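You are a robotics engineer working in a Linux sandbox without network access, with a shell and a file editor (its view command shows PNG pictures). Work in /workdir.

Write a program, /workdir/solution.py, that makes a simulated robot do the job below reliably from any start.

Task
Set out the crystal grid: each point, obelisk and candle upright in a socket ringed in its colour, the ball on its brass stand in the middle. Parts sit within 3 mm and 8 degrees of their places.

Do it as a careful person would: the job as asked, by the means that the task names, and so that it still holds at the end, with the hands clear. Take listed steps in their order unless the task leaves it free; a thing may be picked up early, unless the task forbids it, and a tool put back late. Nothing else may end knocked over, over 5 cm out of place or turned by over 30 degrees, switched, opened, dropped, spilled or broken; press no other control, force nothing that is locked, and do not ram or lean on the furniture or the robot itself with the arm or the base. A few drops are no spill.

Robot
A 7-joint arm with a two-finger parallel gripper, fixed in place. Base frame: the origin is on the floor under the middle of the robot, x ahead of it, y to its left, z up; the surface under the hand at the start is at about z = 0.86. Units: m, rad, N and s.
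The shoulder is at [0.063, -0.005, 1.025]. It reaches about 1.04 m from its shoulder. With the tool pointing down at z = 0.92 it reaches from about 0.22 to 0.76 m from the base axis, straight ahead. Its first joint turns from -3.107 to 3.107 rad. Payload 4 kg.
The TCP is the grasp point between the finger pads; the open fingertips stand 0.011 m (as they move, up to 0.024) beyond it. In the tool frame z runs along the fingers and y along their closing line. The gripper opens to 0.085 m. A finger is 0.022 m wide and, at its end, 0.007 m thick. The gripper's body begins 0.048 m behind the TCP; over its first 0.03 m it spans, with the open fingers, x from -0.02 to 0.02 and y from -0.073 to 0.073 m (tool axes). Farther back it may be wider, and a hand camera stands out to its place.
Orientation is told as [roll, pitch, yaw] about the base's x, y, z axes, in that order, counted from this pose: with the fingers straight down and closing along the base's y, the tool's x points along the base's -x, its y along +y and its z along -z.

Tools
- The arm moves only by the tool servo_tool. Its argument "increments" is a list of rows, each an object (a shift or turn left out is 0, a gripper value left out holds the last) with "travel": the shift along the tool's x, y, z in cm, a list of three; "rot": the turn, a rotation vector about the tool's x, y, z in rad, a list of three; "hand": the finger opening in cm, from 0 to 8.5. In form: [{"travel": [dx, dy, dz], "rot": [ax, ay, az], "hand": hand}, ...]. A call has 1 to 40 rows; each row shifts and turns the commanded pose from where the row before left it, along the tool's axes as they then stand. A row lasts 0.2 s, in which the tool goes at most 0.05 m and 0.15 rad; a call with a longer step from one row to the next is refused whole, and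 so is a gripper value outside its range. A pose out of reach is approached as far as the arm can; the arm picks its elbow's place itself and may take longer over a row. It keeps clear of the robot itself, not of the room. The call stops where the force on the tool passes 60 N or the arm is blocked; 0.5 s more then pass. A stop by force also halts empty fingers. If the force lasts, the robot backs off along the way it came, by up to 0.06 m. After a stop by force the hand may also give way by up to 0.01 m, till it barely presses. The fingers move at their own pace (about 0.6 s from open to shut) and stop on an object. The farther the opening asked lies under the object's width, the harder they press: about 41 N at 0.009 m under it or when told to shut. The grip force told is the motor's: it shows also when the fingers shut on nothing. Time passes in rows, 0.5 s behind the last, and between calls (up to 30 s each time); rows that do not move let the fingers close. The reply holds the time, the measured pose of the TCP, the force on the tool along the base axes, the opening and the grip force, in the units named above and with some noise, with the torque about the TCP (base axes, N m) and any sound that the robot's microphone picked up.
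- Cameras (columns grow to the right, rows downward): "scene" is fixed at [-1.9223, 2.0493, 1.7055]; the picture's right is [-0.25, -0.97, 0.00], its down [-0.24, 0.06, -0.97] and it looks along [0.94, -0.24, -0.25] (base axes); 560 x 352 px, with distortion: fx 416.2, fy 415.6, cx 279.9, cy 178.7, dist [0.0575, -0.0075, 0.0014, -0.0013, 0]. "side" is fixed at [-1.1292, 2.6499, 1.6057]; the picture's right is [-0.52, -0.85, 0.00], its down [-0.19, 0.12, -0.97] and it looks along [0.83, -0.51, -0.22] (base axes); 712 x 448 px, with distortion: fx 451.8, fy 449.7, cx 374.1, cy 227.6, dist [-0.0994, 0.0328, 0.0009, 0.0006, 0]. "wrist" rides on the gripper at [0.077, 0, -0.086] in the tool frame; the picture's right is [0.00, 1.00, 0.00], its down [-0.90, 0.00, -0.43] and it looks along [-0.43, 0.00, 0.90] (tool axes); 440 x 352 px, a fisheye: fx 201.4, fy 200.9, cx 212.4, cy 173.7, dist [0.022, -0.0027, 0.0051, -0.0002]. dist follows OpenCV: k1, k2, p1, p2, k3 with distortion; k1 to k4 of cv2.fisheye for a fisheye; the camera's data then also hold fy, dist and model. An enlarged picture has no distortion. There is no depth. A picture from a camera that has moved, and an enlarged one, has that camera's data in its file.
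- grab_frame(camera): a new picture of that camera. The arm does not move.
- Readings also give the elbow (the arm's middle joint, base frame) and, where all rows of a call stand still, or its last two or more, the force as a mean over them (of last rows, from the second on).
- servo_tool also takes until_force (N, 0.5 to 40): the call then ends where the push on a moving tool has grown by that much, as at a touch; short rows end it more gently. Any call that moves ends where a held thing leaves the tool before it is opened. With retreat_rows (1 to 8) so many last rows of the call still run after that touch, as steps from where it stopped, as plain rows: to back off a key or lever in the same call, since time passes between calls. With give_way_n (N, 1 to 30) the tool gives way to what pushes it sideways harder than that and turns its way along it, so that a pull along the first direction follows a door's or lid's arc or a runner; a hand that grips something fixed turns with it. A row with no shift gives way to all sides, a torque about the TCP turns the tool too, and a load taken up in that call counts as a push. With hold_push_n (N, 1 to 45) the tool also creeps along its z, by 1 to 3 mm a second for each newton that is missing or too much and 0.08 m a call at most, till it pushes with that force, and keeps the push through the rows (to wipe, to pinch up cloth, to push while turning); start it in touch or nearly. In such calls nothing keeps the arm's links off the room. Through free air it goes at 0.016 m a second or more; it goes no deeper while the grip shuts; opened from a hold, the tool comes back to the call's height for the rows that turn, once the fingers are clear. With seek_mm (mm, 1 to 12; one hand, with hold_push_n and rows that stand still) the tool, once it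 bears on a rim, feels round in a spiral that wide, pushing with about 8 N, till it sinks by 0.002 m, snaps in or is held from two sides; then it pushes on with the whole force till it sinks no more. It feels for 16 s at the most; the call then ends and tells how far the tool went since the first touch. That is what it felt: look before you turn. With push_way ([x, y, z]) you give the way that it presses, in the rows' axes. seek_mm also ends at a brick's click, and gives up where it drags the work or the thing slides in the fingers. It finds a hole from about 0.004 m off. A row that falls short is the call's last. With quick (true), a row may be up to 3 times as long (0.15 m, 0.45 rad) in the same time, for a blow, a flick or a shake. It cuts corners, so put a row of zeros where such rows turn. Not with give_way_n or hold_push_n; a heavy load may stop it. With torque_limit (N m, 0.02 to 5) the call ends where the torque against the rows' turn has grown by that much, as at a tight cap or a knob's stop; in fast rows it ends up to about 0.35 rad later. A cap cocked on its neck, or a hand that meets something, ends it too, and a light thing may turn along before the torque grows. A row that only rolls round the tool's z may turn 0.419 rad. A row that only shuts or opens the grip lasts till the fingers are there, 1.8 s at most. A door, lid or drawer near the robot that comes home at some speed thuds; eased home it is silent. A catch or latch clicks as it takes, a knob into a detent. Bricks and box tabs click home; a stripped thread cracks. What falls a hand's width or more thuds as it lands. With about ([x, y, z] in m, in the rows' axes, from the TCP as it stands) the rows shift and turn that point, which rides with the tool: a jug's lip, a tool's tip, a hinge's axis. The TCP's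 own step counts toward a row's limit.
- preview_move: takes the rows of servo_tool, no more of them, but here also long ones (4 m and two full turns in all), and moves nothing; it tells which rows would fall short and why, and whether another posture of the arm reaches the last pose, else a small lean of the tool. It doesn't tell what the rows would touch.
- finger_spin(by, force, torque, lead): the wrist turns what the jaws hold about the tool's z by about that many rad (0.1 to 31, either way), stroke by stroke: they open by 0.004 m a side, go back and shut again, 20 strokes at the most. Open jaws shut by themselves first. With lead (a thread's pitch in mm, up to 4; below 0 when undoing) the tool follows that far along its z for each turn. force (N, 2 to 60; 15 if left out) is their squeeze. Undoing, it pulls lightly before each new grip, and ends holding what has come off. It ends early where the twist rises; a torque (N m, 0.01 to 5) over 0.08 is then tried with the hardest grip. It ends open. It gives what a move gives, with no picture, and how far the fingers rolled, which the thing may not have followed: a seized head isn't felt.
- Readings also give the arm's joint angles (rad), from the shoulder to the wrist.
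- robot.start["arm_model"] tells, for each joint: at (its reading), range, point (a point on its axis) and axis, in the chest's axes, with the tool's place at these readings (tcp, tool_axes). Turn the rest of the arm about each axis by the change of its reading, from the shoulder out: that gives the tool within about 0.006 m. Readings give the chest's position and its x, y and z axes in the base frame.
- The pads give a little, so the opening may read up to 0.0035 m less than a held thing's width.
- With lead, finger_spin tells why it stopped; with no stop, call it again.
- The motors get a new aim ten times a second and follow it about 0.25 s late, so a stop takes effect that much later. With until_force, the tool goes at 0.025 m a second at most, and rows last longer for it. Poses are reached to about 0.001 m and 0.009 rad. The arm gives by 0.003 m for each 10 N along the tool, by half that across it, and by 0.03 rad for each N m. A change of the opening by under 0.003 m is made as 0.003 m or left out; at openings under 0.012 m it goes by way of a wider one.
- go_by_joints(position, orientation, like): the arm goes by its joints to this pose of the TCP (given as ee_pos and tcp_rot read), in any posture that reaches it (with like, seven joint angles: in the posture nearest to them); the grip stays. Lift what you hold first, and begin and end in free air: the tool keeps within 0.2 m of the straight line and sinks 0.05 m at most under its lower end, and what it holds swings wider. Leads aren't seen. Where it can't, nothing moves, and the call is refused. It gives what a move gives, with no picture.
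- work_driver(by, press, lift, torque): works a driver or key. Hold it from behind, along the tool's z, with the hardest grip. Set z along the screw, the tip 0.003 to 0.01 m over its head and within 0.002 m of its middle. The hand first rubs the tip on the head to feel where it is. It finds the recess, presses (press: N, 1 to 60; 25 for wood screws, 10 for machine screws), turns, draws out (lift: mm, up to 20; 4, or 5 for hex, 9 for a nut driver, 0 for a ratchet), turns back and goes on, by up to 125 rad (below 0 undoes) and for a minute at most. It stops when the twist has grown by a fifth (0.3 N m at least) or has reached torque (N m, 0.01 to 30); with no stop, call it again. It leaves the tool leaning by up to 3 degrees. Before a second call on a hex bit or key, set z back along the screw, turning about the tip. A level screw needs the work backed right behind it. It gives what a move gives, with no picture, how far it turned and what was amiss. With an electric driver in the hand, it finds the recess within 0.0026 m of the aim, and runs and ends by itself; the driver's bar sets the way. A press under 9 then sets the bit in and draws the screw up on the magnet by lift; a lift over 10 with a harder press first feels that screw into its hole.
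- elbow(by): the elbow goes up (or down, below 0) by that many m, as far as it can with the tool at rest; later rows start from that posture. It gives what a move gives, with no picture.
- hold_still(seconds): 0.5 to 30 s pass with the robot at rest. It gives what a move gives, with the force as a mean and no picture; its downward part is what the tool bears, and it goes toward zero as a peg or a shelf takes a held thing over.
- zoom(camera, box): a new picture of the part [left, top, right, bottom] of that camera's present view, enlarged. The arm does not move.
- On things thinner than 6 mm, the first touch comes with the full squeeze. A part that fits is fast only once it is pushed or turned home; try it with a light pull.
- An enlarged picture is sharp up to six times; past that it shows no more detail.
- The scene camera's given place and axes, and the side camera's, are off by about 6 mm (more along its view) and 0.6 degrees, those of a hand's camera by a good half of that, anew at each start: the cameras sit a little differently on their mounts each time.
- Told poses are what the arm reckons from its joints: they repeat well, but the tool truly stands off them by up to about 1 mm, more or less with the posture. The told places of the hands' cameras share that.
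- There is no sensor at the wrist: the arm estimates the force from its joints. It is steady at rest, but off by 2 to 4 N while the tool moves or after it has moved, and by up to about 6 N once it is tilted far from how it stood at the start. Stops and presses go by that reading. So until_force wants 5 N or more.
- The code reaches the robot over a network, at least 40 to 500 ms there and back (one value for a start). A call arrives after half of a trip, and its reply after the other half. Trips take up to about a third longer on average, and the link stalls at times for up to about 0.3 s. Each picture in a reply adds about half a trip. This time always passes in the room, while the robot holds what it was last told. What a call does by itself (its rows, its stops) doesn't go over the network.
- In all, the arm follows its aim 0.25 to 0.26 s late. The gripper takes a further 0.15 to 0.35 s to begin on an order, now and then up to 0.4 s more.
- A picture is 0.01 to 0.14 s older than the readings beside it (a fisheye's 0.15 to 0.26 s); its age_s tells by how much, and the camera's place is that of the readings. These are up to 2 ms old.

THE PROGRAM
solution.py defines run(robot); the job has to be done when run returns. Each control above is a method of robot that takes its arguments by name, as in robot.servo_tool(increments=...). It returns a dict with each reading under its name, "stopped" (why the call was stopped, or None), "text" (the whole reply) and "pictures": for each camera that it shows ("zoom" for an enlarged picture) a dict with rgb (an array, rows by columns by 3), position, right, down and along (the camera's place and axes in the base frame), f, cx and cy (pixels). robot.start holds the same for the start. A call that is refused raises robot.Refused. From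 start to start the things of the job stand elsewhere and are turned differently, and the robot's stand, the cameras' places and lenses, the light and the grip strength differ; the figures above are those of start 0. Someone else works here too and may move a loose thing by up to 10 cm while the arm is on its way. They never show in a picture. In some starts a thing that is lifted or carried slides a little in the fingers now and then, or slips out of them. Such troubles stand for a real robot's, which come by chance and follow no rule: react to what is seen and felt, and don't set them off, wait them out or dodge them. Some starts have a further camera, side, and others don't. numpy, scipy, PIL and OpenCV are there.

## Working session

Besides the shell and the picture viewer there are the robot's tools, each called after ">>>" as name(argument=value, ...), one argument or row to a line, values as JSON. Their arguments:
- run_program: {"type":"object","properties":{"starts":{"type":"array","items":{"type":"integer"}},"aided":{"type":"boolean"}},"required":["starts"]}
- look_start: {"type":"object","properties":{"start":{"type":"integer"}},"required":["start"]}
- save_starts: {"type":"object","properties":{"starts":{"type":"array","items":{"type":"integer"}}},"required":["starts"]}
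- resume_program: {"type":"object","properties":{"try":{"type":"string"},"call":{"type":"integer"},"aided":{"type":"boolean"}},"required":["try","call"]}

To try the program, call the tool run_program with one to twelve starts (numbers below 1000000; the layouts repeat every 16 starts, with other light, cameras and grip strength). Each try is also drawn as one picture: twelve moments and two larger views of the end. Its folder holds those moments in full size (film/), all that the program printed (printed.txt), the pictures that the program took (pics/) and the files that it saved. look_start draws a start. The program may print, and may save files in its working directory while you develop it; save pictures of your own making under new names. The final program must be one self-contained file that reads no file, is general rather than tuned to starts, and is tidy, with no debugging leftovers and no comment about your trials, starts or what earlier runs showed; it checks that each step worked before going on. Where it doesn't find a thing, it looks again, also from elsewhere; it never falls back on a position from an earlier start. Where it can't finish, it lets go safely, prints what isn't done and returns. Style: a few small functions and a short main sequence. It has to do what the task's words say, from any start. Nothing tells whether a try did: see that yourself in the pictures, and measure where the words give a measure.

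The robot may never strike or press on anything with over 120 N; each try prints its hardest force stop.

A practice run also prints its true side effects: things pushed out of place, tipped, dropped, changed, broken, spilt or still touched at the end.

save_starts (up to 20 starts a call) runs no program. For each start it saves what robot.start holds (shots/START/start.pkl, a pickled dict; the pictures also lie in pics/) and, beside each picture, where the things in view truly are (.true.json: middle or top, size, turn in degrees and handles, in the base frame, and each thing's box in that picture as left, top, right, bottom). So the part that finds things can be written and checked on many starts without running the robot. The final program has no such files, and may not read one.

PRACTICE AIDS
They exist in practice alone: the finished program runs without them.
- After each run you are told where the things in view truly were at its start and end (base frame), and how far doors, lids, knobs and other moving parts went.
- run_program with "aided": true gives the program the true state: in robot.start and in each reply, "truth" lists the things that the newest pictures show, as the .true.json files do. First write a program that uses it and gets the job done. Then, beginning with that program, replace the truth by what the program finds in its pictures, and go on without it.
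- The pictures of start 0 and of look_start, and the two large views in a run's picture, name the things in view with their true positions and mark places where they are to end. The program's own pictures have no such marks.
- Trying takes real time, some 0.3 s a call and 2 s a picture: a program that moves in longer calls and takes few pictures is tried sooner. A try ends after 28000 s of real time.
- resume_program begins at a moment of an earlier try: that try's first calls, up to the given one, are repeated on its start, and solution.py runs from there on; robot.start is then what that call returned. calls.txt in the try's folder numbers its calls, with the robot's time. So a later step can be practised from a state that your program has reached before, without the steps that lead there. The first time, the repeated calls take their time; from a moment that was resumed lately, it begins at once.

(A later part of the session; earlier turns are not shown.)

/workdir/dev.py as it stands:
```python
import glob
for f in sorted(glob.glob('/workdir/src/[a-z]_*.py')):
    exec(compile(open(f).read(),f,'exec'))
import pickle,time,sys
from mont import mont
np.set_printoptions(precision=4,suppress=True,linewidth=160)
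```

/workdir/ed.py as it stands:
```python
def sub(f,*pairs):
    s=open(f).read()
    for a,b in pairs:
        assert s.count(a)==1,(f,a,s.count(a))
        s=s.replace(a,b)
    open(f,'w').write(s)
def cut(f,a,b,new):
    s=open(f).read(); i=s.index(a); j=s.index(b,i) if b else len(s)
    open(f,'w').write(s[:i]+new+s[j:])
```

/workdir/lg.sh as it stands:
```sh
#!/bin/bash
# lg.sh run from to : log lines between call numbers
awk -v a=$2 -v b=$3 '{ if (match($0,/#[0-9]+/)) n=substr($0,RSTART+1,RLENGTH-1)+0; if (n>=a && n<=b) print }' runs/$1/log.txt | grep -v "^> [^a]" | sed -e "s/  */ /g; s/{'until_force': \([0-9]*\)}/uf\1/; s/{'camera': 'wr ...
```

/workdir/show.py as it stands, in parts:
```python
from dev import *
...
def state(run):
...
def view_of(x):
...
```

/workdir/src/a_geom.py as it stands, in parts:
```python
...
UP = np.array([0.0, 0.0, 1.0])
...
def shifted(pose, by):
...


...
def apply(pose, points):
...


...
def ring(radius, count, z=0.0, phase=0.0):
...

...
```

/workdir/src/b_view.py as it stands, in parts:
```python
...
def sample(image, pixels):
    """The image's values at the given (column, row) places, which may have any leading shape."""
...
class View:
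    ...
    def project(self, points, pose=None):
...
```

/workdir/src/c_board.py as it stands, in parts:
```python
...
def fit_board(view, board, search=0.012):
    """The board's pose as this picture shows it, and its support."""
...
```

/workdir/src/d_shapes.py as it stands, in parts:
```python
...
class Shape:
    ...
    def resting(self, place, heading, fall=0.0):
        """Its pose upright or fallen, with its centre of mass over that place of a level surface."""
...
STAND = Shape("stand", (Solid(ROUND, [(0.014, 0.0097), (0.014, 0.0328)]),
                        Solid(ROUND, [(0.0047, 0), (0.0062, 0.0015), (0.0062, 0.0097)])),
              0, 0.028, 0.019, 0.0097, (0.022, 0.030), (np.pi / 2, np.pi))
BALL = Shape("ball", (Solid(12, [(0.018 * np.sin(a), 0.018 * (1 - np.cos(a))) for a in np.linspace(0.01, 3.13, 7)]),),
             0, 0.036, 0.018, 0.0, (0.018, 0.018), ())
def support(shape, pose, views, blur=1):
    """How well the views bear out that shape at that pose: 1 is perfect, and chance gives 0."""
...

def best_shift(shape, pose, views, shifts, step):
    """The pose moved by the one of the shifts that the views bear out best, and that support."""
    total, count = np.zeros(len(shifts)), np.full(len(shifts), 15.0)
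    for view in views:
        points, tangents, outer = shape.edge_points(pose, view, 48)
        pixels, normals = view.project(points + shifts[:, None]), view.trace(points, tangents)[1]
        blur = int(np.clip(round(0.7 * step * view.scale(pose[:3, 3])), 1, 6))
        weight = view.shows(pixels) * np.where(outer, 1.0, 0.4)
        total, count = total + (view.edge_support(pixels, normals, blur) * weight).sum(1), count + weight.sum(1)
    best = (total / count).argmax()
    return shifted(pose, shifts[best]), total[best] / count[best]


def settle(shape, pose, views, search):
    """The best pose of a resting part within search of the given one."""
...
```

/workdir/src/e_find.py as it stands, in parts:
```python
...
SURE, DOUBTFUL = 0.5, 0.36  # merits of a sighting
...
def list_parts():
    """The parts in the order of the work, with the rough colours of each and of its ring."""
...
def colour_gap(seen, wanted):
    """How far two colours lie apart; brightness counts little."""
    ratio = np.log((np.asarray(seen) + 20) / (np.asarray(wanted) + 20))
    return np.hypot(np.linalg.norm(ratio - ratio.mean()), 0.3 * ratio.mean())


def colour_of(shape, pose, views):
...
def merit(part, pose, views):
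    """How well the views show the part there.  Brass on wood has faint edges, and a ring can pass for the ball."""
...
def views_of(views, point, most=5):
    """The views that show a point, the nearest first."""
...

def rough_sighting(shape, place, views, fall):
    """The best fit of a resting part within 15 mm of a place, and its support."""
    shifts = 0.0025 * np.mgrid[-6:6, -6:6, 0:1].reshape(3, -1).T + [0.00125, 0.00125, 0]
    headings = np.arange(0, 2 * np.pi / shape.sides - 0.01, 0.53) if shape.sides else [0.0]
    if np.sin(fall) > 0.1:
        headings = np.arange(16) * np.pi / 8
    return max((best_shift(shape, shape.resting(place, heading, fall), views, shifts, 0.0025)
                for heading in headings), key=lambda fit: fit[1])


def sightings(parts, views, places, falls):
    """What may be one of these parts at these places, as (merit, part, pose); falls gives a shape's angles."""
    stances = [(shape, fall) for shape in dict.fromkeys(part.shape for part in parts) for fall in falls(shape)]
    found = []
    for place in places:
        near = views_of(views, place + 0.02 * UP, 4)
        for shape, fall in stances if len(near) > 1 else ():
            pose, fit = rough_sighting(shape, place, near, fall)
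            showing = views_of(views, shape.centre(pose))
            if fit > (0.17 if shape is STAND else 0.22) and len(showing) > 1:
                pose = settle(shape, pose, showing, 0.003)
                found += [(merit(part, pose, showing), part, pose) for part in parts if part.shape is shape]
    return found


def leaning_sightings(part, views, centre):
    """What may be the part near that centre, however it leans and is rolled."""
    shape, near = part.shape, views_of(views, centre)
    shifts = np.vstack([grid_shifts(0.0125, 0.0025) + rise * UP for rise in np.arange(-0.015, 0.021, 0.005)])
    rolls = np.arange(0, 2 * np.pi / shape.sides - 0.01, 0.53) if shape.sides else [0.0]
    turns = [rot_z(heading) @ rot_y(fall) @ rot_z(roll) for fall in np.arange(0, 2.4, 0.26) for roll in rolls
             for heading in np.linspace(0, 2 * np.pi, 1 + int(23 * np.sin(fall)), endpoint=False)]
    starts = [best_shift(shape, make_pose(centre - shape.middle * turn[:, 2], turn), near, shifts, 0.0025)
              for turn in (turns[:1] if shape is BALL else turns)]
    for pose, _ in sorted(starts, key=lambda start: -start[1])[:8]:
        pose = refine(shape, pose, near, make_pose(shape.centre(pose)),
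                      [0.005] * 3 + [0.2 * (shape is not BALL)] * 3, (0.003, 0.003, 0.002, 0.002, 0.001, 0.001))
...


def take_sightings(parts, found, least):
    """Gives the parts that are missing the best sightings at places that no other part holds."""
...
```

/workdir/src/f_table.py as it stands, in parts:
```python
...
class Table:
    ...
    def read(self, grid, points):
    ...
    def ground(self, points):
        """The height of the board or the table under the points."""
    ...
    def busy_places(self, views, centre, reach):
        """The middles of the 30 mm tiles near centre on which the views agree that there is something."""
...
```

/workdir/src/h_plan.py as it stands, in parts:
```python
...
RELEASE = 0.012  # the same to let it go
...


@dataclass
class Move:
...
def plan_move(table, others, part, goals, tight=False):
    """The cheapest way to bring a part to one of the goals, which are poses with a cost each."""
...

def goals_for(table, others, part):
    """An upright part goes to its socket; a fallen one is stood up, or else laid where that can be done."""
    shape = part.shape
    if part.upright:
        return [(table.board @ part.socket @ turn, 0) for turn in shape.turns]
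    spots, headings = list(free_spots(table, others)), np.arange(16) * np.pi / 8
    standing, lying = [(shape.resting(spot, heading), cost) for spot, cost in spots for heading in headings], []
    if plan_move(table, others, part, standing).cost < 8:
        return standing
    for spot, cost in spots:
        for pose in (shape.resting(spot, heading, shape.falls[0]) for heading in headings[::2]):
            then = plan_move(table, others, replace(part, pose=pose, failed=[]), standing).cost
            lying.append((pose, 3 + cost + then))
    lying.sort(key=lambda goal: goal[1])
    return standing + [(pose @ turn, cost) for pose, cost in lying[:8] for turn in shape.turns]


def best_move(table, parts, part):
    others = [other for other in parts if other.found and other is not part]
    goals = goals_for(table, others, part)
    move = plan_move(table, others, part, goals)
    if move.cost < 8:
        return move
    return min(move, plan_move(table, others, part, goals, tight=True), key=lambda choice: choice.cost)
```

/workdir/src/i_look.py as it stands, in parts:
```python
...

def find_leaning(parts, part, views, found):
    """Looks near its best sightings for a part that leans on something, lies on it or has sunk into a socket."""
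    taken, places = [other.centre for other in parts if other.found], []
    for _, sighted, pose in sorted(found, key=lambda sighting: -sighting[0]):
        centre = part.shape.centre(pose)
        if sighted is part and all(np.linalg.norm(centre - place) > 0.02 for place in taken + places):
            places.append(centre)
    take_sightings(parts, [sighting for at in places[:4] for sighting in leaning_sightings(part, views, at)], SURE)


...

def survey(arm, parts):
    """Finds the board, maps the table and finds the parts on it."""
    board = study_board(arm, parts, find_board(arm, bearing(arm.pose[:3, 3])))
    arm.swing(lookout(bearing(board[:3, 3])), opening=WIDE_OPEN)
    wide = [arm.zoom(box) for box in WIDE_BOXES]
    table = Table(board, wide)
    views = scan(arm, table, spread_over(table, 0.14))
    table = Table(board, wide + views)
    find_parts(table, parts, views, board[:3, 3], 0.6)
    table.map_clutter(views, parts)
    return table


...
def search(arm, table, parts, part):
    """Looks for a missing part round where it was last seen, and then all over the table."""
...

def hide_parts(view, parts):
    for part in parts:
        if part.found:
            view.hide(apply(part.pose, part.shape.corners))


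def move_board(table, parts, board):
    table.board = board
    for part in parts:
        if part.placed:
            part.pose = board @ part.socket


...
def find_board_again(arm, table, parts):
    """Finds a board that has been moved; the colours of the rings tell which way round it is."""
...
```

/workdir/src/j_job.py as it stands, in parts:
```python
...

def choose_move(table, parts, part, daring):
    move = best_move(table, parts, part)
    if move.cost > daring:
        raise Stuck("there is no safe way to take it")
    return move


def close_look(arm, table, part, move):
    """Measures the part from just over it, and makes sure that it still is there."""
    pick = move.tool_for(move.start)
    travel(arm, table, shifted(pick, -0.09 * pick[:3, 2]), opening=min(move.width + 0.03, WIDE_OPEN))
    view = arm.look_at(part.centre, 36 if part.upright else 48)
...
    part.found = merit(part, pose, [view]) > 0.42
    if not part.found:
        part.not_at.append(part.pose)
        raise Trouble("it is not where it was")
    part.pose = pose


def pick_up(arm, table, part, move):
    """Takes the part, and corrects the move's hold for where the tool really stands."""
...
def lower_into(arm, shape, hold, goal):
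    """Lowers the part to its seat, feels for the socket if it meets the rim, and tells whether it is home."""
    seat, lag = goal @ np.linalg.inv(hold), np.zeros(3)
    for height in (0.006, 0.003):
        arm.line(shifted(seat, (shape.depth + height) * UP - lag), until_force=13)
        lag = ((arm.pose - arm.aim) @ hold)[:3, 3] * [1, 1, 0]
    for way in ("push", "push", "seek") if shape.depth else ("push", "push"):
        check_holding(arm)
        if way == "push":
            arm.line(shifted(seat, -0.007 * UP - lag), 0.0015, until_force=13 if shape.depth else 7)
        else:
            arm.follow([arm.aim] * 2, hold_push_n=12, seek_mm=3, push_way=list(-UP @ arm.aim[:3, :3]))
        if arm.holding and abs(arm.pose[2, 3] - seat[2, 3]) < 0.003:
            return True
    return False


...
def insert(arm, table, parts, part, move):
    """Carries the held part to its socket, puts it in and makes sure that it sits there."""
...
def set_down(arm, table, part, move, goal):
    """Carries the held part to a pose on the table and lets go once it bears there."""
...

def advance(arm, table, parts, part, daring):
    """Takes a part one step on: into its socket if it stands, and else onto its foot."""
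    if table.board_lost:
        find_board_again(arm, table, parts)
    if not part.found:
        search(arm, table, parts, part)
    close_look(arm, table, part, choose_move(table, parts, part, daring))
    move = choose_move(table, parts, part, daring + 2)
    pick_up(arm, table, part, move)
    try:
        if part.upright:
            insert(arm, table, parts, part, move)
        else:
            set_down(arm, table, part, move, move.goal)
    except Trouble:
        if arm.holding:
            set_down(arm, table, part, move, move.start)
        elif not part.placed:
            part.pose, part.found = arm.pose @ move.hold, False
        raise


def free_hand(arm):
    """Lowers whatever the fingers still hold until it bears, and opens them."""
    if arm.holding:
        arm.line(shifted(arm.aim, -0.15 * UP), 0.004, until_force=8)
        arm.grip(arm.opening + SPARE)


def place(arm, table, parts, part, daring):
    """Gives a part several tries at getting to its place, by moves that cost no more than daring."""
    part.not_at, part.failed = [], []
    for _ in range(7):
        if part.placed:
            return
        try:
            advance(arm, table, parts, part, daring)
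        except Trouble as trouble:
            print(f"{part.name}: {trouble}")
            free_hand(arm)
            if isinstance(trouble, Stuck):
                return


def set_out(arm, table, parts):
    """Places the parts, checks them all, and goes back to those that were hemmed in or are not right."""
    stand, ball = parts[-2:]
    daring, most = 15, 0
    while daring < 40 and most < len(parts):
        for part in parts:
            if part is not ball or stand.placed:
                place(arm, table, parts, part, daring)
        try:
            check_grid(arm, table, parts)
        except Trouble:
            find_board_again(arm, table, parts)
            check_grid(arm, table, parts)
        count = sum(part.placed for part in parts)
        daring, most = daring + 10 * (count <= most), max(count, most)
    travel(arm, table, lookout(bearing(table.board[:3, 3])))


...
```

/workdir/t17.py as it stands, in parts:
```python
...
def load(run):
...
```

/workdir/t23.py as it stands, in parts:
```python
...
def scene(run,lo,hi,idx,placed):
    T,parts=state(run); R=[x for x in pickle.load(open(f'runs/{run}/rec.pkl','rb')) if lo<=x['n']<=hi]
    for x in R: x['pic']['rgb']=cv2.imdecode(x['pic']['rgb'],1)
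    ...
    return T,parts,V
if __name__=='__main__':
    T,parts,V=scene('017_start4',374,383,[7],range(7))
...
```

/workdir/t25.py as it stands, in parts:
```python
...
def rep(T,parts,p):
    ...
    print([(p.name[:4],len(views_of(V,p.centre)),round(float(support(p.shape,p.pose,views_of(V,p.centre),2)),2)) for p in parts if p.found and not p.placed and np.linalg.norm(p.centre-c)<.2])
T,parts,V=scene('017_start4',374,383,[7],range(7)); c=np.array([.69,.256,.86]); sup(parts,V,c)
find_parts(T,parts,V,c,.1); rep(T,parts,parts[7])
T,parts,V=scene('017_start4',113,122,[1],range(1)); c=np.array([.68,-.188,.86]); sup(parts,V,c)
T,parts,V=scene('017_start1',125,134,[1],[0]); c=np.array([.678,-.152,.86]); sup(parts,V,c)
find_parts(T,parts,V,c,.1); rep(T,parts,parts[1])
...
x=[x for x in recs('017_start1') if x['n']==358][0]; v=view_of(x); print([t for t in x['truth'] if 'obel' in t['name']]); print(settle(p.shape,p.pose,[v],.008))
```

```bash
cd /workdir; rm -rf runs/018*/pics; python sm.py 018 | grep -v "^ *#[0-9]* $" | sed 's/insert TEST //; s/^ *//; s/ tilt [0-9]* SLID//; s/choose_move there is //' | cut -c1-110
```

```text
018_start2 {'sight': 0.44, 'close': 0.71, 'board': 0.03, 'hold': 0.55, 'seat1': 0.61, 'seat3': 0.41}
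#78 amet DROP 
#88 sight 0.36 amet [564. 332. 905.] 0.48
#112 rose DROP 
#122 sight 0.36 rose [542. 312. 905.] 0.44
#144  5.92] -2.7
#149 point dfoot [-5. 0.39 7.62] drot [-0.61 -2.58 0.03] fit 0.39 0.73 true [ 0.35 0.61 -0.87]
#157 aven close_look it is not where it was merit -0.05
#167 sight 0.5 aven [455. -33. 885.] 0.69
#172  6.94] -5.1
#177 point dfoot [-6.47 -0.37 10.32] drot [-0.02 -3.17 -0.04] fit 0.46 0.80 true [1.88 1.07 3.61]
#182 aven seek [-0.0017, -0.0013, -0.0097]
#182 lower_into 0.0s point False foot [-1.24 -1.45 -3.78]
#189 aven seek [-0.0045, -0.0002, -0.0102]
#189 lower_into 0.0s point False foot [-2.62 -0.1 -3.94]
#196 aven seek [-0.0015, -0.0006, -0.0098]
#196 lower_into 0.0s point False foot [-1.22 -0.8 -3.86]
#203 aven seek [-0.0014, -0.0005, -0.0098]
#203 lower_into 0.0s point False foot [-1.49 -0.62 -4.18]
#203 aven insert it does not go in 
#209 aven advance it does not go in 
#231  4.6 ] -0.2
#236 point dfoot [-1.09 0.25 3.62] drot [-0.32 -0.38 -0.03] fit 0.62 0.79 true [ 0.52 -0.3 -0.71]
#247 5.17] -1.7
#252 point dfoot [-0.07 0.2 7.23] drot [ 0.15 0.28 -0.07] fit 0.39 0.78 true [1.92 2.39 2.01]
#257 jasp seek [-0.0039, -0.0043, -0.0002]
#267 obel DROP 
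#277 sight 0.5 obel [704. 450. 869.] 0.71 TILT 92
#311 3.39] -4.4
#316 obelisk dfoot [0.31 0.09 3.16] drot [ 0.07 -3.78 0.01] fit 0.42 0.74 true [-0.07 0.76 0.46]
#321 obel seek [-0.0006, -0.0006, -0.0094]
#329 7.92] -3.9
#334 obelisk dfoot [ 2.98 -0.12 6.08] drot [ 0.07 -2.72 -0.12] fit 0.52 0.91 true [-0.47 0.3 -2.17]
#345 4.94] 6.8
#348 cand insert the board is not where it was 
#353 cand advance the board is not where it was 
#374 sight 0.5 cand [467. -85. 890.] 0.81
#395  2.9 ] -4.4
#400 candle dfoot [-2.59 0.46 1.45] drot [ 0.07 -5.49 0. ] fit 0.61 0.73 true [-1.16 0.26 -0.72]
#412  9.08] -8.5
#422 cand seek [-0.0022, 0.0034, -0.0004]
#422 lower_into 0.0s candle False foot [-1.32 3.12 17.29]
#424 candle dfoot [-6.38 -0.37 9.2 ] drot [ 0.14 -10.45 -0.01] fit 0.51 0.68 true [0.38 0. 0.53]
#436 6.98] -2.8
#441 stand dfoot [1.67 0.3 8.04] drot [ 0.05 -0.85 0. ] fit 0.32 0.83 true [-0. 0.03 0.65]
#454 ball DROP 
#464 sight 0.5 ball [459. 95. 878.] 0.71
018_start3 {'sight': 0.46, 'close': 0.56, 'board': 0.07, 'hold': 0.67, 'seat1': 0.72, 'seat3': 0.39}
#78  6.73] 0.7
#83 point dfoot [-3.08 -0.26 8.15] drot [ 0.11 2.36 -0.06] fit 0.39 0.74 true [1.16 0.48 2.14]
#96  5.17] -3.4
#100 rose insert it slipped out of the fingers 
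#111 sight 0.5 rose [600. 17. 890.] 0.68 TILT 90
#113 rose cost 8.67 w 23 tilt 0/0
#139 rose insert stopped in row 6: the held thing left the tool; the commanded pose is now
#149 sight 0.5 rose [538. 297. 870.] 0.74 TILT 90
#182  4.6 ] -6.6
#187 point dfoot [-2.75 -0.05 6.2 ] drot [ 0.05 -5.06 -0.07] fit 0.40 0.75 true [1.91 0.92 1.55]
#196 aven close_look it is not where it was merit -0.27
#206 sight 0.5 aven [ 461. -345. 885.] 0.63
#213 aven DROP 
#223 sight 0.5 aven [501. 15. 890.] 0.60 TILT 90
#225 aven cost 8.53 w 23 tilt 0/0
#266 9.23] 7.5
#271 point dfoot [ 3.71 0.13 10.35] drot [ 0.25 8.87 -0.06] fit 0.33 0.83 true [ 0.77 -1.21 1.22]
#285 jasp DROP 
#295 sight 0.5 jasp [ 615. -280. 885.] 0.54
#316  6.13] -8.4
#321 obelisk dfoot [-1.54 -0.38 5.72] drot [ 0.51 -7.99 -0.1 ] fit 0.34 0.67 true [-0.16 0.08 -0.58]
#332  3.7 ] -8.6
#342 obel seek [-0.0078, -0.0015, -0.0001]
#342 lower_into 0.0s obelisk False foot [-6.67 -2.13 4.67]
#344 obelisk dfoot [-1.03 0.54 3.87] drot [-0.3 0.69 -0.06] fit 0.64 0.84 true [ 0.38 -0.31 -1.04]
#357 obel DROP 
#367 sight 0.5 obel [490. 17. 889.] 0.53 TILT 92
#367 obel no safe way to take it 
#374 cand DROP 
#384 sight 0.5 cand [ 646. -185. 870.] 0.68 TILT 90
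#384 cand no safe way to take it 
#391 cand DROP 
#401 sight 0.5 cand [493. -96. 872.] 0.53 TILT 16
#403 cand close_look it is not where it was merit 0.37
#414 sight 0.36 candle MISSING 0.79
#470 sight 0.36 cand [562. 19. 890.] 0.46 TILT 90
#474 cand pick_up the fingers met something 
#485 sight 0.5 cand [562. 17. 890.] 0.52 TILT 89
#487 cand cost 10.69 w 63 tilt -0/-15
#516 cand insert the board is not where it was 
#521 cand advance the board is not where it was 
#554  5.86] -5.0
#559 candle dfoot [-3.17 -0.36 6.08] drot [ 0.3 -5.21 -0.02] fit 0.51 0.67 true [-0.37 0.11 0.01]
#567 stan cost 11.99 w 28 tilt 20/20
#572 stan DROP 
#582 sight 0.5 stan [ 643. -151. 874.] 0.58 TILT 90
#584 stan cost 9.40 w 28 tilt 0/0
#628 ball DROP 
#638 sight 0.5 ball [542. -88. 898.] 0.67
#638 ball no safe way to take it 
#644 obel no safe way to take it 
#683 ball no safe way to take it 
#689 obel no safe way to take it 
#691 ball cost 13.82 w 36 tilt 0/0
#711 obel no safe way to take it 
#719 obel cost 16.73 w 46 tilt -30/-30
#724 obel set_down stopped in row 13: the held thing left the tool; the commanded pose is 
#735 sight 0.5 obel [593. 259. 869.] 0.76 TILT 92
#756 sight 0.5 obel [488. 185. 869.] 0.73 TILT 92
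018_start6 {'sight': 0.4, 'close': 0.69, 'board': 0.16, 'hold': 0.67, 'seat1': 0.73, 'seat3': 0.34}
#78 7.45] 4.6
#83 point dfoot [ 6.36 -0.09 6.15] drot [ 0.24 3.91 -0. ] fit 0.26 0.82 true [-0.21 -0.17 -1.81]
#96 rose DROP 
#106 sight 0.5 rose [608. 113. 896.] 0.65 TILT 113
#152 citr DROP 
#162 sight 0.5 citr [656. 161. 905.] 0.65
#178 aven no safe way to take it 
#185 soda DROP 
#195 sight 0.5 soda [536. 165. 890.] 0.65 TILT 90
#197 soda cost 8.79 w 23 tilt 0/0
#239  6.62] -1.7
#244 point dfoot [-0.29 0.17 6.08] drot [-0.35 -1.84 -0.01] fit 0.35 0.78 true [-0.06 0.46 -0.64]
#256  8.38] -4.9
#261 obelisk dfoot [-1.87 -0.13 8.5 ] drot [ 0.19 -5.09 0.02] fit 0.23 0.70 true [0.3 0.11 0.21]
#274  6.94] -3.5
#279 obelisk dfoot [-1.29 -0.12 5.21] drot [ 0.28 -4.04 0.02] fit 0.48 0.89 true [-0.13 0.92 -1.5 ]
#293 obel DROP 
#303 sight 0.5 obel [592. 16. 891.] 0.51 TILT 94
#305 obel cost 8.85 w 20 tilt -4/-2
#348 cand DROP 
#358 sight 0.5 cand [724. 233. 870.] 0.84 TILT 90
#360 cand cost 8.62 w 63 tilt 15/-15
#389 cand insert the board is not where it was 
#394 cand advance the board is not where it was 
#429 cand DROP 
#439 sight 0.5 cand [532. 175. 910.] 0.55 TILT 15
#441 cand close_look it is not where it was merit 0.33
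#451 sight 0.36 cand [535. 168. 910.] 0.42
#473  3.39] -2.2
#478 candle dfoot [-2.04 -0.06 3.67] drot [ 0.02 -2.04 -0. ] fit 0.57 0.74 true [ 0.42 -0.17 1.05]
#483 cand seek [0.0005, -0.002, -0.0091]
#493 stan DROP 
#503 sight 0.36 stand MISSING 0.59
#555 sight 0.36 stand MISSING 0.52
#555 stan search it is not to be seen 
#563 aven close_look it is not where it was merit -0.34
#573 sight 0.5 aven [ 701. -299. 885.] 0.62; stand MISSING 0.34
#573 sight 0.36 stan [ 847. -331. 874.] 0.40 TILT 90
#581 aven DROP 
#591 sight 0.5 aven [ 700. -262. 885.] 0.63
#607 stan no safe way to take it 
#613 stan no safe way to take it 
#621 stan close_look it is not where it was merit 0.35
#632 sight 0.36 stand MISSING 0.39
#684 sight 0.5 stan [ 573. -158. 858.] 0.55 TILT 21
#684 stan no safe way to take it 
#690 stan no safe way to take it 
```

```bash
cd /workdir && ./lg.sh 018_start3 96 100 170; ./lg.sh 018_start3 137 139 170; ./lg.sh 018_start3 721 724 170; python show.py 018_start6 495,499,501,441,451 3 500; cp v/m.png v/m1.png
```

```text
 #96 t188 servo n1 0 p [ 411.6 -355. 914.3] err [-0.82 -0.4 0.08] F [ 0.5 0.7 -0.2] open 20.2 g 23.8 q1 -0.69 
< pick_up 0.0s 
 TEST SLID [-1.49 0. 5.17] -3.4
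 #97 t190 servo n6 p [ 412.1 -355. 1015. ] err [-0.32 -0.4 -0.21] F [ 0.2 1.4 -0.9] open 20.2 g 24.1 q1 -0.69 
 #98 t195 servo n19 p [ 591.5 29.2 1014. ] err [-0.08 -0.64 -0.38] F [-0.7 0.7 -1.9] open 20.2 g 24.2 q1 0.00 
 #99 zoom box [160, 26, 360, 226]}
 board d[0.18 0.39 0.12] yaw 0.04 fit 0.87
 #100 t198 servo n4 uf10 p [591.4 29.9 964.7] err [-0.33 -0.36 23.47] F [-0.3 1.3 -1.3] open 0.0 g 18.8 q1 0.01 row 3: the held thing left the tool
 TEXT row 3: the held thing left the tool; the commanded pose is now the measured one
! TROUBLE insert it slipped out of the fingers 
! TROUBLE advance it slipped out of the fingers 
< free_hand 0.0s 
> advance:rose quartz point
 #137 t298 servo n5 uf10 p [505.9 278.3 904.7] err [ 0.47 -0.19 -0.74] F [0.1 1.3 0.1] open 38.2 g 0.0 q1 0.48 
 #138 t299 servo n1 0 p [506.1 278.3 905.1] err [ 0.67 -0.19 -0.34] F [-0.1 1.7 0.3] open 20.2 g 23.7 q1 0.48 
< pick_up 0.0s 
 #139 t301 servo n6 p [505.7 277.9 992.4] err [ 0.27 -0.59 -17.7 ] F [-0.4 2.1 -0.6] open 0.0 g 19.7 q1 0.48 row 6: the held thing left the tool
 TEXT row 6: the held thing left the tool; the commanded pose is now the measured one
! TROUBLE insert row 6: the held thing left the tool; the commanded pose is now the measured one 
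! TROUBLE advance row 6: the held thing left the tool; the commanded pose is now the measured one 
< free_hand 0.0s 
> advance:rose quartz point
 #721 t1567 servo n4 uf10 p [482.7 25.9 904.7] err [-0.34 0.57 -0.91] F [ 1.3 2.1 -0.4] open 63.4 g 0.1 q1 0.50 
 #722 t1569 servo n1 0 p [482.3 25.9 905.1] err [-0.74 0.57 -0.51] F [ 1.6 1.8 -0.6] open 46.1 g 23.5 q1 0.50 
< pick_up 0.0s 
 #723 t1571 servo n5 p [482.8 25.9 989.9] err [-0.24 0.57 -0.76] F [ 0.3 1.6 -0.6] open 46.1 g 23.5 q1 0.39 
 #724 t1574 servo n15 p [520.7 210.4 988.7] err [ 1.97 -4.34 -1.96] F [ 0.1 0.7 -0.7] open 0.0 g 16.9 q1 0.76 row 13: the held thing left the tool
 TEXT row 13: the held thing left the tool; the commanded pose is now the measured one
! TROUBLE set_down row 13: the held thing left the tool; the commanded pose is now the measured one 
! TROUBLE advance row 13: the held thing left the tool; the commanded pose is now the measured one 
< free_hand 0.0s 
> advance:obelisk
```

View /workdir/v/m1.png

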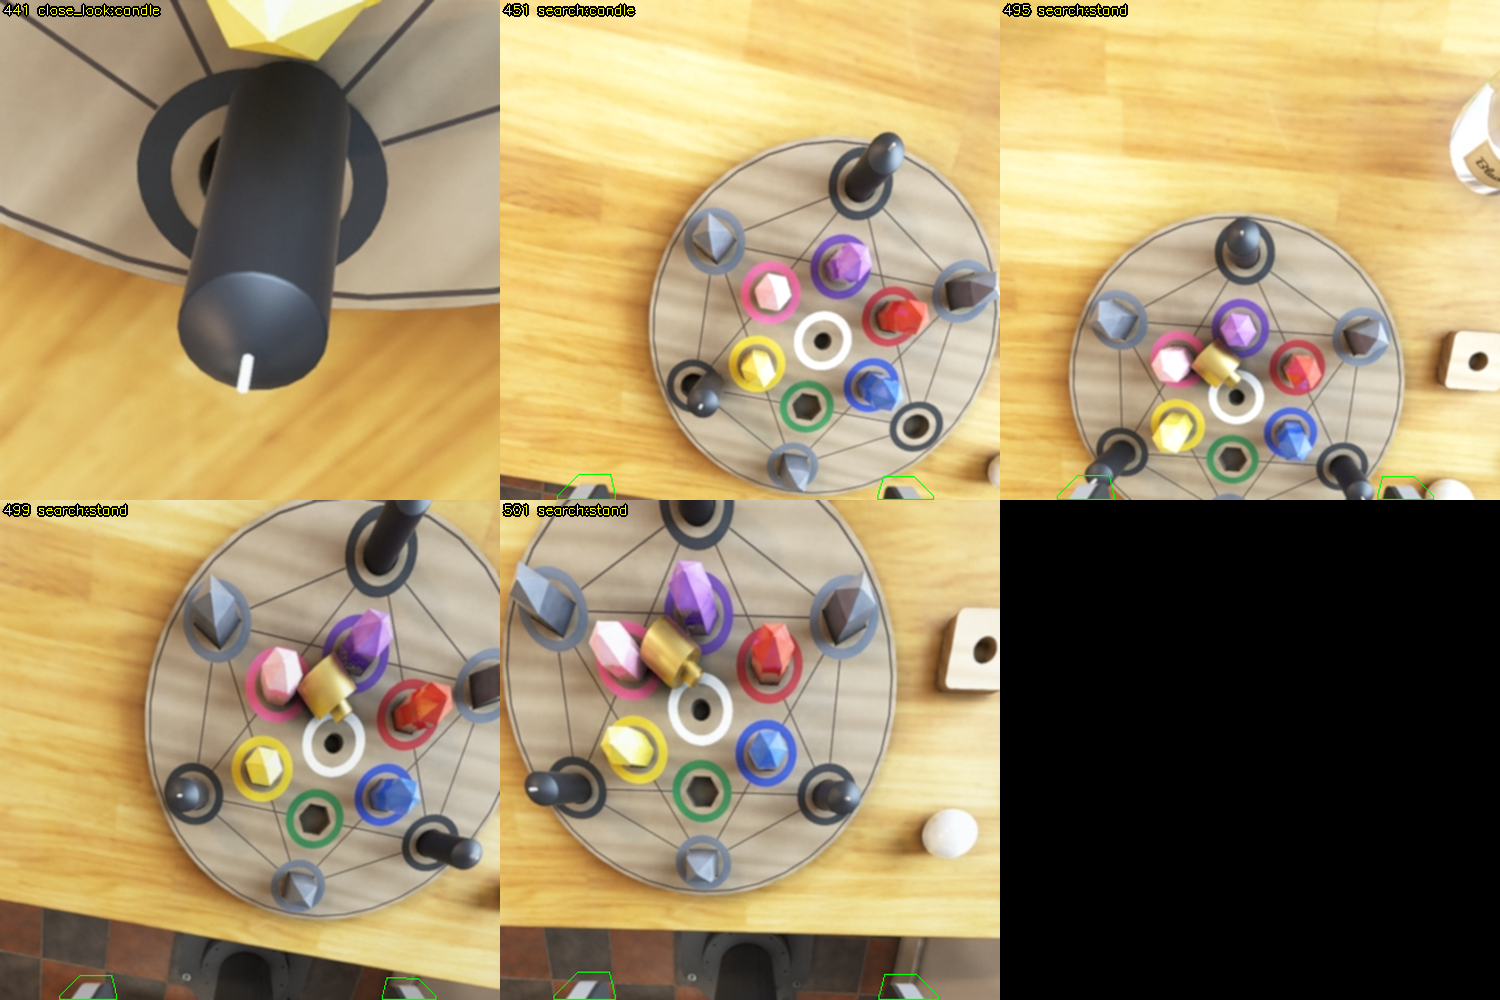

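```bash
cd /workdir && cat > e1.py <<'EOF'
from ed import *
cut('src/i_look.py','def find_leaning','def survey','''def likeliest_places(parts, part, found):
    """The centres of a part's four best sightings that lie apart, and clear of the parts that are known."""
    taken, places = [other.centre for other in parts if other.found], []
    for _, sighted, pose in sorted(found, key=lambda sighting: -sighting[0]):
        centre = part.shape.centre(pose)
        if sighted is part and all(np.linalg.norm(centre - place) > 0.02 for place in taken + places):
            places.append(centre)
    return places[:4]


def find_parts(table, parts, views, centre, reach):
    """Looks in the views for the missing parts: upright ones first, then lying ones, then leaning ones."""
    places, found = table.busy_places(views, centre, reach), []
    for view in views:
        hide_parts(view, parts)
    for falls in (lambda shape: [0.0], lambda shape: shape.falls):
        missing = [part for part in parts if not part.found]
        found += [(score, part, pose) for score, part, pose in sightings(missing, views, places, falls)
                  if abs(apply(pose, part.shape.corners)[:, 2].min() - table.ground(part.shape.centre(pose))) < 0.005]
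        take_sightings(parts, found, SURE)
    found += [(score, part, pose) for part in parts if not part.found for place in likeliest_places(parts, part, found)
              for score, pose in leaning_sightings(part, views, place)
              if part.shape.centre(pose)[2] > table.ground(part.shape.centre(pose)) + 0.005]
    take_sightings(parts, found, DOUBTFUL)


''')
s=open('src/i_look.py').read(); i=s.index('def hide_parts'); j=s.index('def move_board'); h=s[i:j]; s=s[:i]+s[j:]
s=s.replace('def likeliest_places',h+'def likeliest_places'); open('src/i_look.py','w').write(s)
sub('src/e_find.py',("yield merit(part, pose, near), part, pose","yield merit(part, pose, near) - 0.14, pose"),
('"""What may be the part near that centre, however it leans and is rolled."""','"""Merits and poses for the part near that centre, however it leans; so free a fit counts for less."""'))
sub('src/h_plan.py',("""BITE = 0.010     # how far the fingertips reach past a part's axis
""","""BITE = 0.010     # how far the fingertips reach past a part's axis
EASY = 8         # the cost of a move that is not worth bettering
CAREFUL = 15     # the cost of a move that still keeps clear of everything
"""),
("def goals_for(table, others, part):","def goals_for(table, others, part, aside):"),
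("""An upright part goes to its socket; a fallen one""","""An upright part goes to its socket, or aside; a fallen one"""),
("    if part.upright:\n        return [(table.board","    if part.upright and not aside:\n        return [(table.board"),
("if plan_move(table, others, part, standing).cost < 8:","if part.upright or plan_move(table, others, part, standing).cost < EASY:"),
("def best_move(table, parts, part):","def best_move(table, parts, part, aside=False):"),("goals_for(table, others, part)\n","goals_for(table, others, part, aside)\n"),("move.cost < 8","move.cost < EASY"))
open('src/h_plan.py','a').write('''

def in_the_way(table, parts, part):
    """An upright neighbour that has to go before the part can be moved with care, if there is one."""
    def distance(other):
        return np.linalg.norm(other.centre - part.centre)

    near = sorted((other for other in parts if other is not part and other.found and other.upright
                   and other.shape not in (STAND, BALL) and distance(other) < 0.09), key=distance)
    for count in range(len(near) + 1):
        if best_move(table, [other for other in parts if other not in near[:count]], part).cost < CAREFUL:
            return near[count - 1] if count else None
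    return None
''')
sub('src/j_job.py',("def choose_move(table, parts, part, daring):\n    move = best_move(table, parts, part)","def choose_move(table, parts, part, aside, daring):\n    move = best_move(table, parts, part, aside)"),
("    pose = settle(part.shape, part.pose, [view], 0.008)\n","    view.floor = min(table.ground(apply(part.pose, part.shape.corners))) - 0.002\n    pose = settle(part.shape, part.pose, [view], 0.008)\n"),
("if arm.holding and abs(arm.pose[2, 3] - seat[2, 3]) < 0.003:","if arm.holding and arm.pose[2, 3] < seat[2, 3] + 0.003:"),
("    for _ in range(7):","    for _ in range(10):"),
("""    daring, most = 15, 0
    while daring < 40 and most < len(parts):
""","""    for daring in CAREFUL + np.array([0, 0, 10, 10, 20, 20]):
"""),("""        count = sum(part.placed for part in parts)
        daring, most = daring + 10 * (count <= most), max(count, most)
""","""        if all(part.placed for part in parts):
            break
"""))
cut('src/j_job.py','def advance','def free_hand','''def move_part(arm, table, parts, part, daring, aside=False):
    """Takes an upright part to its socket or aside, and a fallen one to a free spot of the table."""
    close_look(arm, table, part, choose_move(table, parts, part, aside, daring))
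    move = choose_move(table, parts, part, aside, daring + 2)
    part.placed = False
    pick_up(arm, table, part, move)
    try:
        if part.upright and not aside:
            insert(arm, table, parts, part, move)
        else:
            set_down(arm, table, part, move, move.goal)
    except Trouble:
        if arm.holding:
            set_down(arm, table, part, move, move.start)
        elif not part.placed:
            part.pose, part.found = arm.pose @ move.hold, False
        raise


def advance(arm, table, parts, part, daring):
    """Takes a part one step on.  If waiting has not freed it, a neighbour in its way is set aside first."""
    if table.board_lost:
        find_board_again(arm, table, parts)
    if not part.found:
        search(arm, table, parts, part)
    neighbour = in_the_way(table, parts, part) if daring > CAREFUL else None
    move_part(arm, table, parts, neighbour or part, daring, aside=neighbour is not None)


''')
EOF
python e1.py; cat > t26.py <<'EOF'
from t23 import *
import dev
exec(open('t25.py').read().split('T,parts,V=')[0])
ts=dev.take_sightings
def spy(parts,found,least):
    if any(not p.found for p in parts): print('   ',least,[(round(float(s),2),p.name[:4],(1000*apply(q,p.shape.middle*UP)).round().tolist(),round(np.degrees(np.arccos(q[2,2].clip(-1,1))))) for s,p,q in sorted(found,key=lambda f:-f[0])[:7:3]])
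    ts(parts,found,least)
dev.take_sightings=spy
def case(run,hi,name,c):
    T,parts,V=scene(run,hi-9,hi,[],[]); c=np.array(c)
    R=[x for x in pickle.load(open(f'runs/{run}/rec.pkl','rb')) if hi-9<=x['n']<=hi]
    tr={tuple(t['centre']):t for x in R for t in x['truth']}.values()
    T.board=max((fit_board(v,T.board) for v in V),key=lambda f:f[1])[0]
    for p in parts:
        s=(T.board@p.socket)[:3,3]
        if any(t['name'].split()[-1]==p.shape.name and np.linalg.norm(s[:2]-t['centre'][:2])<.004 and t['tilt']<5 for t in tr): p.pose=T.board@p.socket; p.placed=True
    p=[p for p in parts if name in p.name and not p.placed][0]; p.found=False; t=time.time()
    find_parts(T,parts,V,np.r_[c,.86],.2); print(run,hi,p.found,p.centre,'%.0fs'%(time.time()-t),[(t['centre'],t['tilt']) for t in tr if name in t['name'] and np.linalg.norm(t['centre'][:2]-c)<.03])
    if p.found:
        rep(T,parts,p); b=in_the_way(T,parts,p)
        if b: print('blocker',b.name,best_move(T,parts,b,True).cost)
if __name__=='__main__':
    case('018_start6',503,'stand',[.613,.112]); case('018_start6',439,'candle',[.535,.168]); case('018_start3',401,'candle',[.562,.018]); case('018_start3',367,'obelisk',[.49,.017]); case('017_start1',356,'obelisk',[.583,.08]); case('018_start2',122,'rose',[.542,.312])
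EOF
python t26.py
```

```text
    0.5 [(-0.05, 'stan', [543.0, 92.0, 899.0], 0), (-0.24, 'stan', [638.0, -77.0, 879.0], 0)]
    0.5 [(0.32, 'stan', [530.0, -65.0, 874.0], 90), (-0.03, 'stan', [592.0, 200.0, 894.0], 90), (-0.06, 'stan', [571.0, 198.0, 894.0], 90)]
    0.36 [(0.32, 'stan', [530.0, -65.0, 874.0], 90), (0.27, 'stan', [528.0, -75.0, 871.0], 67), (0.22, 'stan', [631.0, -44.0, 874.0], 90)]
018_start6 503 False [ 0.6493 -0.1482  0.879 ] 11s [([0.613, 0.112, 0.894], 90)]
    0.5 [(0.46, 'cand', [535.0, 168.0, 910.0], 0)]
    0.5 [(0.46, 'cand', [535.0, 168.0, 910.0], 0), (0.28, 'cand', [409.0, 119.0, 870.0], 90), (0.23, 'cand', [679.0, 59.0, 890.0], 90)]
    0.36 [(0.46, 'cand', [535.0, 168.0, 910.0], 0), (0.32, 'cand', [534.0, 168.0, 910.0], 0), (0.28, 'cand', [409.0, 119.0, 870.0], 90)]
018_start6 439 True [0.5345 0.1682 0.91  ] 9s [([0.535, 0.169, 0.911], 0)]
candle [0.5345 0.1682 0.91  ] cost 0.6 0.02 0.038 (array([0.    , 0.    , 0.0523]), array([ 0.,  0., -1.])) 0s
    0.5 [(0.25, 'cand', [496.0, -95.0, 910.0], 0)]
    0.5 [(0.5, 'cand', [562.0, 17.0, 890.0], 90), (0.25, 'cand', [378.0, -73.0, 870.0], 90), (0.24, 'cand', [646.0, 27.0, 890.0], 90)]
    0.36 [(0.5, 'cand', [562.0, 17.0, 890.0], 90), (0.36, 'cand', [562.0, 17.0, 890.0], 89), (0.31, 'cand', [561.0, 18.0, 889.0], 94)]
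018_start3 401 True [0.5616 0.017  0.8899] 11s [([0.562, 0.015, 0.89], 90)]
candle [0.5616 0.017  0.8899] cost 12.8 0.063 0.081 (array([-0.0125,  0.0034,  0.0315]), array([-0., -0., -1.])) 6s
    0.5 [(0.32, 'obel', [453.0, -0.0, 899.0], 0)]
    0.5 [(0.54, 'obel', [490.0, 17.0, 889.0], 92), (0.22, 'obel', [495.0, -89.0, 889.0], 92), (0.19, 'obel', [487.0, -10.0, 889.0], 92)]
018_start3 367 True [0.4899 0.0168 0.8893] 2s [([0.491, 0.019, 0.889], 92)]
obelisk [0.4899 0.0168 0.8893] cost 14.7 0.0455 0.0635 (array([-0.016 ,  0.0043,  0.0227]), array([ 0.2241, -0.1351, -0.9652])) 3s
    0.5 [(0.3, 'obel', [460.0, 40.0, 898.0], 0), (0.23, 'obel', [516.0, -42.0, 898.0], 0), (0.21, 'obel', [660.0, 46.0, 898.0], 0)]
    0.5 [(0.39, 'obel', [580.0, 87.0, 889.0], 92), (0.38, 'obel', [580.0, 87.0, 889.0], 92), (0.3, 'obel', [460.0, 40.0, 898.0], 0)]
    0.36 [(0.58, 'obel', [585.0, 82.0, 891.0], 70), (0.58, 'obel', [585.0, 82.0, 891.0], 70), (0.38, 'obel', [580.0, 87.0, 889.0], 92)]
017_start1 356 True [0.5845 0.082  0.891 ] 27s [([0.583, 0.08, 0.894], 70)]
obelisk [0.5845 0.082  0.891 ] cost 8.4 0.02 0.028 (array([ 0.0161, -0.    ,  0.0533]), array([ 0.2427,  0.4381, -0.8655])) 4s
    0.5 [(0.44, 'rose', [542.0, 312.0, 905.0], 0), (0.21, 'rose', [504.0, 235.0, 905.0], 0), (0.19, 'rose', [619.0, 294.0, 905.0], 0)]
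    0.5 [(0.44, 'rose', [542.0, 312.0, 905.0], 0), (0.3, 'rose', [449.0, 194.0, 890.0], 90), (0.29, 'rose', [450.0, 301.0, 890.0], 90)]
    0.36 [(0.44, 'rose', [542.0, 312.0, 905.0], 0), (0.3, 'rose', [542.0, 312.0, 906.0], 0), (0.29, 'rose', [424.0, 333.0, 890.0], 90)]
018_start2 122 True [0.5419 0.3121 0.9052] 18s [([0.542, 0.312, 0.91], 0)]
rose quartz point [0.5419 0.3121 0.9052] cost 0.8 0.02 0.038 (array([0.    , 0.    , 0.0453]), array([ 0.,  0., -1.])) 0s
```

```bash
cd /workdir && cat > t28.py <<'EOF'
from t23 import *
T,parts,V=scene('018_start6',494,503,[12],[0,1,2,4,5,6,7,8,9,10,11]); p=parts[12]; c=np.array([.6125,.111,T.board[2,3]])
T.board=max((fit_board(v,T.board) for v in V),key=lambda f:f[1])[0]
pl=T.busy_places(V,c,.04); print(pl)
for hide in (0,1):
    if hide:
        for v in V: hide_parts(v,parts)
    for place in list(pl)+[c]:
        near=views_of(V,place+.02*UP,4); pose,f=rough_sighting(STAND,place,near,np.pi/2); sh=views_of(V,STAND.centre(pose))
        if len(sh)>1: pose=settle(STAND,pose,sh,.003)
        print(len(near),len(sh),STAND.centre(pose),pose[:2,2],round(f,2),round(support(STAND,pose,sh),2),round(merit(p,pose,sh),2),colour_of(STAND,pose,sh))
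EOF
python t28.py
```

```text
[[0.5919 0.0998 0.88  ]
 [0.5919 0.1298 0.88  ]
 [0.6219 0.0998 0.88  ]
 [0.6219 0.1298 0.88  ]]
4 5 [0.5858 0.0988 0.894 ] [-0.297   0.9549] 0.26 0.24 -0.15 [160.53 150.2  131.2 ]
4 5 [0.6071 0.1437 0.894 ] [0.4581 0.8889] 0.23 0.3 -0.06 [184.53 110.73 117.9 ]
4 5 [0.6384 0.1028 0.894 ] [0.4763 0.8793] 0.26 0.3 -0.48 [121.59  93.6  138.56]
4 5 [0.6133 0.1466 0.894 ] [-0.9931 -0.1175] 0.27 0.34 -0.08 [202.04 128.01 141.2 ]
4 5 [0.6135 0.1138 0.894 ] [0.5559 0.8313] 0.28 0.52 0.57 [174.6 140.4  76.4]
4 5 [0.5858 0.0988 0.894 ] [-0.297   0.9549] 0.26 0.24 -0.15 [160.53 150.2  131.2 ]
4 0 [0.6056 0.1435 0.894 ] [-0.9239 -0.3827] 0.29 0.0 -0.83 [0. 0. 0.]
3 0 [0.6356 0.101  0.894 ] [-0.9239  0.3827] 0.35 0.0 -0.83 [0. 0. 0.]
4 0 [0.6081 0.1435 0.894 ] [-0.9239 -0.3827] 0.29 0.0 -0.83 [0. 0. 0.]
4 5 [0.6135 0.1138 0.894 ] [0.5568 0.8306] 0.25 0.51 0.56 [173.8 141.   75.6]
```

```bash
cd /workdir && cat > e1.py <<'EOF'
from ed import *
sub('src/d_shapes.py',("def best_shift(shape, pose, views, shifts, step):","def best_shift(shape, pose, views, shifts, step, handicaps=0.0):"),
("""    best = (total / count).argmax()
    return shifted(pose, shifts[best]), total[best] / count[best]
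""","""    fits = total / count - handicaps
    return shifted(pose, shifts[fits.argmax()]), fits.max()
"""))
sub('src/e_find.py',("    return np.hypot(np.linalg.norm(ratio - ratio.mean()), 0.3 * ratio.mean())","    return np.hypot(np.sqrt(3) * ratio.std(-1), 0.3 * ratio.mean(-1))"),
('''def rough_sighting(shape, place, views, fall):
    """The best fit of a resting part within 15 mm of a place, and its support."""''','''def rough_sighting(shape, colours, place, views, fall):
    """The best fit of a resting part in one of these colours within 15 mm of a place, and its support."""'''),
("""    headings = np.arange(0, 2 * np.pi / shape.sides - 0.01, 0.53) if shape.sides else [0.0]
""","""    cores = shape.centre(shape.resting(place, 0, fall)) + shifts + ring(0.005, 5)[:, None]
    seen = np.percentile(np.vstack([sample(view.rgb, view.project(cores)) for view in views]), 35, axis=0)
    handicaps = np.maximum(0, np.min([colour_gap(seen, colour) for colour in colours], 0) - 0.35)
    headings = np.arange(0, 2 * np.pi / shape.sides - 0.01, 0.53) if shape.sides else [0.0]
"""),("headings = np.arange(16) * np.pi / 8","headings = np.arange(24) * np.pi / 12"),
("views, shifts, 0.0025)\n                for heading","views, shifts, 0.0025, handicaps)\n                for heading"),
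("            pose, fit = rough_sighting(shape, place, near, fall)\n","            alike = [part for part in parts if part.shape is shape]\n            pose, fit = rough_sighting(shape, [part.colour for part in alike], place, near, fall)\n"),
("part, pose) for part in parts if part.shape is shape]","part, pose) for part in alike]"))
EOF
python e1.py; cat > t29.py <<'EOF'
from show import *
import dev
for run in sys.argv[1:]:
    T,old=state(run); R=[x for x in pickle.load(open(f'runs/{run}/rec.pkl','rb')) if x['ctx']==['survey']][3:]
    for x in R: x['pic']['rgb']=cv2.imdecode(x['pic']['rgb'],1)
    V=[view_of(x) for x in R]; parts=list_parts(); t=time.time(); find_parts(T,parts,V,T.board[:3,3],.6)
    err=[min(np.linalg.norm(p.centre-o.centre) for o in old if o.name==p.name) if p.found else 9 for p in parts]
    rough=[rough_sighting(p.shape,[p.colour],np.r_[p.centre[:2],T.z],views_of(V,p.centre,4),0 if p.upright else np.pi/2)[1] for p in old]
    print(run,'maxerr %.4f'%max(err),'min merit %.2f'%min(merit(p,p.pose,views_of(V,p.centre)) for p in parts if p.found),'rough',(100*np.array(rough)).round().astype(int),'%.0fs'%(time.time()-t),flush=True)
EOF
(python t26.py | grep -v "^  " ; python t29.py 014_start7 014_start8 014_start9 014_start10 014_start4 014_start5) > v/a.txt & python t29.py 015_start1{1,3,4,5} 016_start{12,16,17,18,19,22} 018_start{2,3,6} > v/b.txt; wait; cat v/a.txt v/b.txt
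```

```text
018_start6 503 True [0.6135 0.1138 0.894 ] 6s [([0.613, 0.112, 0.894], 90)]
stand [0.6135 0.1138 0.894 ] cost 20.6 0.0328 0.0508 (array([-0.0135, -0.    ,  0.0164]), array([-0.2149,  0.1443, -0.9659])) 9s
blocker amethyst point 3.2774875855749968
018_start6 439 True [0.5345 0.1682 0.91  ] 11s [([0.535, 0.169, 0.911], 0)]
candle [0.5345 0.1682 0.91  ] cost 0.6 0.02 0.038 (array([0.    , 0.    , 0.0523]), array([ 0.,  0., -1.])) 0s
018_start3 401 True [0.5612 0.0186 0.8899] 15s [([0.562, 0.015, 0.89], 90)]
candle [0.5612 0.0186 0.8899] cost 10.4 0.063 0.081 (array([-0.0103, -0.    ,  0.0315]), array([-0.,  0., -1.])) 7s
018_start3 367 True [0.4899 0.0168 0.8893] 4s [([0.491, 0.019, 0.889], 92)]
obelisk [0.4899 0.0168 0.8893] cost 14.7 0.0455 0.0635 (array([-0.016 ,  0.0043,  0.0227]), array([ 0.2241, -0.1351, -0.9652])) 4s
017_start1 356 True [0.5845 0.082  0.8911] 32s [([0.583, 0.08, 0.894], 70)]
obelisk [0.5845 0.082  0.8911] cost 8.4 0.02 0.028 (array([ 0.0161, -0.    ,  0.0533]), array([ 0.2426,  0.4387, -0.8653])) 5s
018_start2 122 True [0.5419 0.3121 0.9052] 20s [([0.542, 0.312, 0.91], 0)]
rose quartz point [0.5419 0.3121 0.9052] cost 0.8 0.02 0.038 (array([0.    , 0.    , 0.0453]), array([ 0.,  0., -1.])) 0s
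014_start7 maxerr 0.0001 min merit 0.46 rough [47 40 33 45 48 38 48 49 45 61 60 63 22 75] 48s
014_start8 maxerr 0.0000 min merit 0.64 rough [48 42 39 43 50 41 48 37 40 65 60 61 43 76] 16s
014_start9 maxerr 0.0000 min merit 0.52 rough [44 43 35 41 51 42 48 37 45 59 61 63 39 72] 14s
014_start10 maxerr 0.0000 min merit 0.63 rough [49 38 33 42 53 40 42 50 40 66 62 57 45 78] 14s
014_start4 maxerr 0.0000 min merit 0.50 rough [50 34 33 42 52 33 42 44 44 64 65 56 46 70] 13s
014_start5 maxerr 0.0000 min merit 0.54 rough [40 34 40 41 46 41 38 35 42 68 61 57 45 66] 14s
015_start11 maxerr 0.0000 min merit 0.54 rough [47 37 34 43 51 38 37 42 36 59 61 59 44 70] 14s
015_start13 maxerr 0.0000 min merit 0.65 rough [46 41 40 49 50 38 42 47 43 65 61 59 42 72] 15s
015_start14 maxerr 0.0000 min merit 0.57 rough [50 41 32 39 51 41 50 34 34 62 62 63 47 74] 15s
015_start15 maxerr 0.0000 min merit 0.63 rough [51 37 42 46 47 39 39 30 33 64 61 64 44 73] 13s
016_start12 maxerr 0.0000 min merit 0.63 rough [48 36 36 42 50 43 46 47 41 66 60 58 45 74] 15s
016_start16 maxerr 0.0000 min merit 0.65 rough [49 45 44 43 53 44 43 44 43 63 63 58 46 75] 16s
016_start17 maxerr 0.0000 min merit 0.64 rough [48 37 42 42 52 40 45 47 34 63 65 62 49 78] 13s
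016_start18 maxerr 0.0000 min merit 0.62 rough [45 39 34 46 48 37 42 38 37 60 59 56 48 74] 14s
016_start19 maxerr 0.0000 min merit 0.63 rough [49 44 35 39 44 35 45 34 41 59 57 56 43 72] 15s
016_start22 maxerr 0.0000 min merit 0.63 rough [49 39 40 39 50 45 42 42 41 63 61 65 45 73] 14s
018_start2 maxerr 0.0015 min merit 0.49 rough [41 35 31 44 45 34 41 37 41 61 59 59 47 69] 53s
018_start3 maxerr 0.0000 min merit 0.58 rough [48 45 35 39 46 37 46 33 41 60 57 56 42 74] 14s
018_start6 maxerr 0.0000 min merit 0.55 rough [50 41 41 40 54 47 45 45 42 70 66 65 44 74] 15s
```

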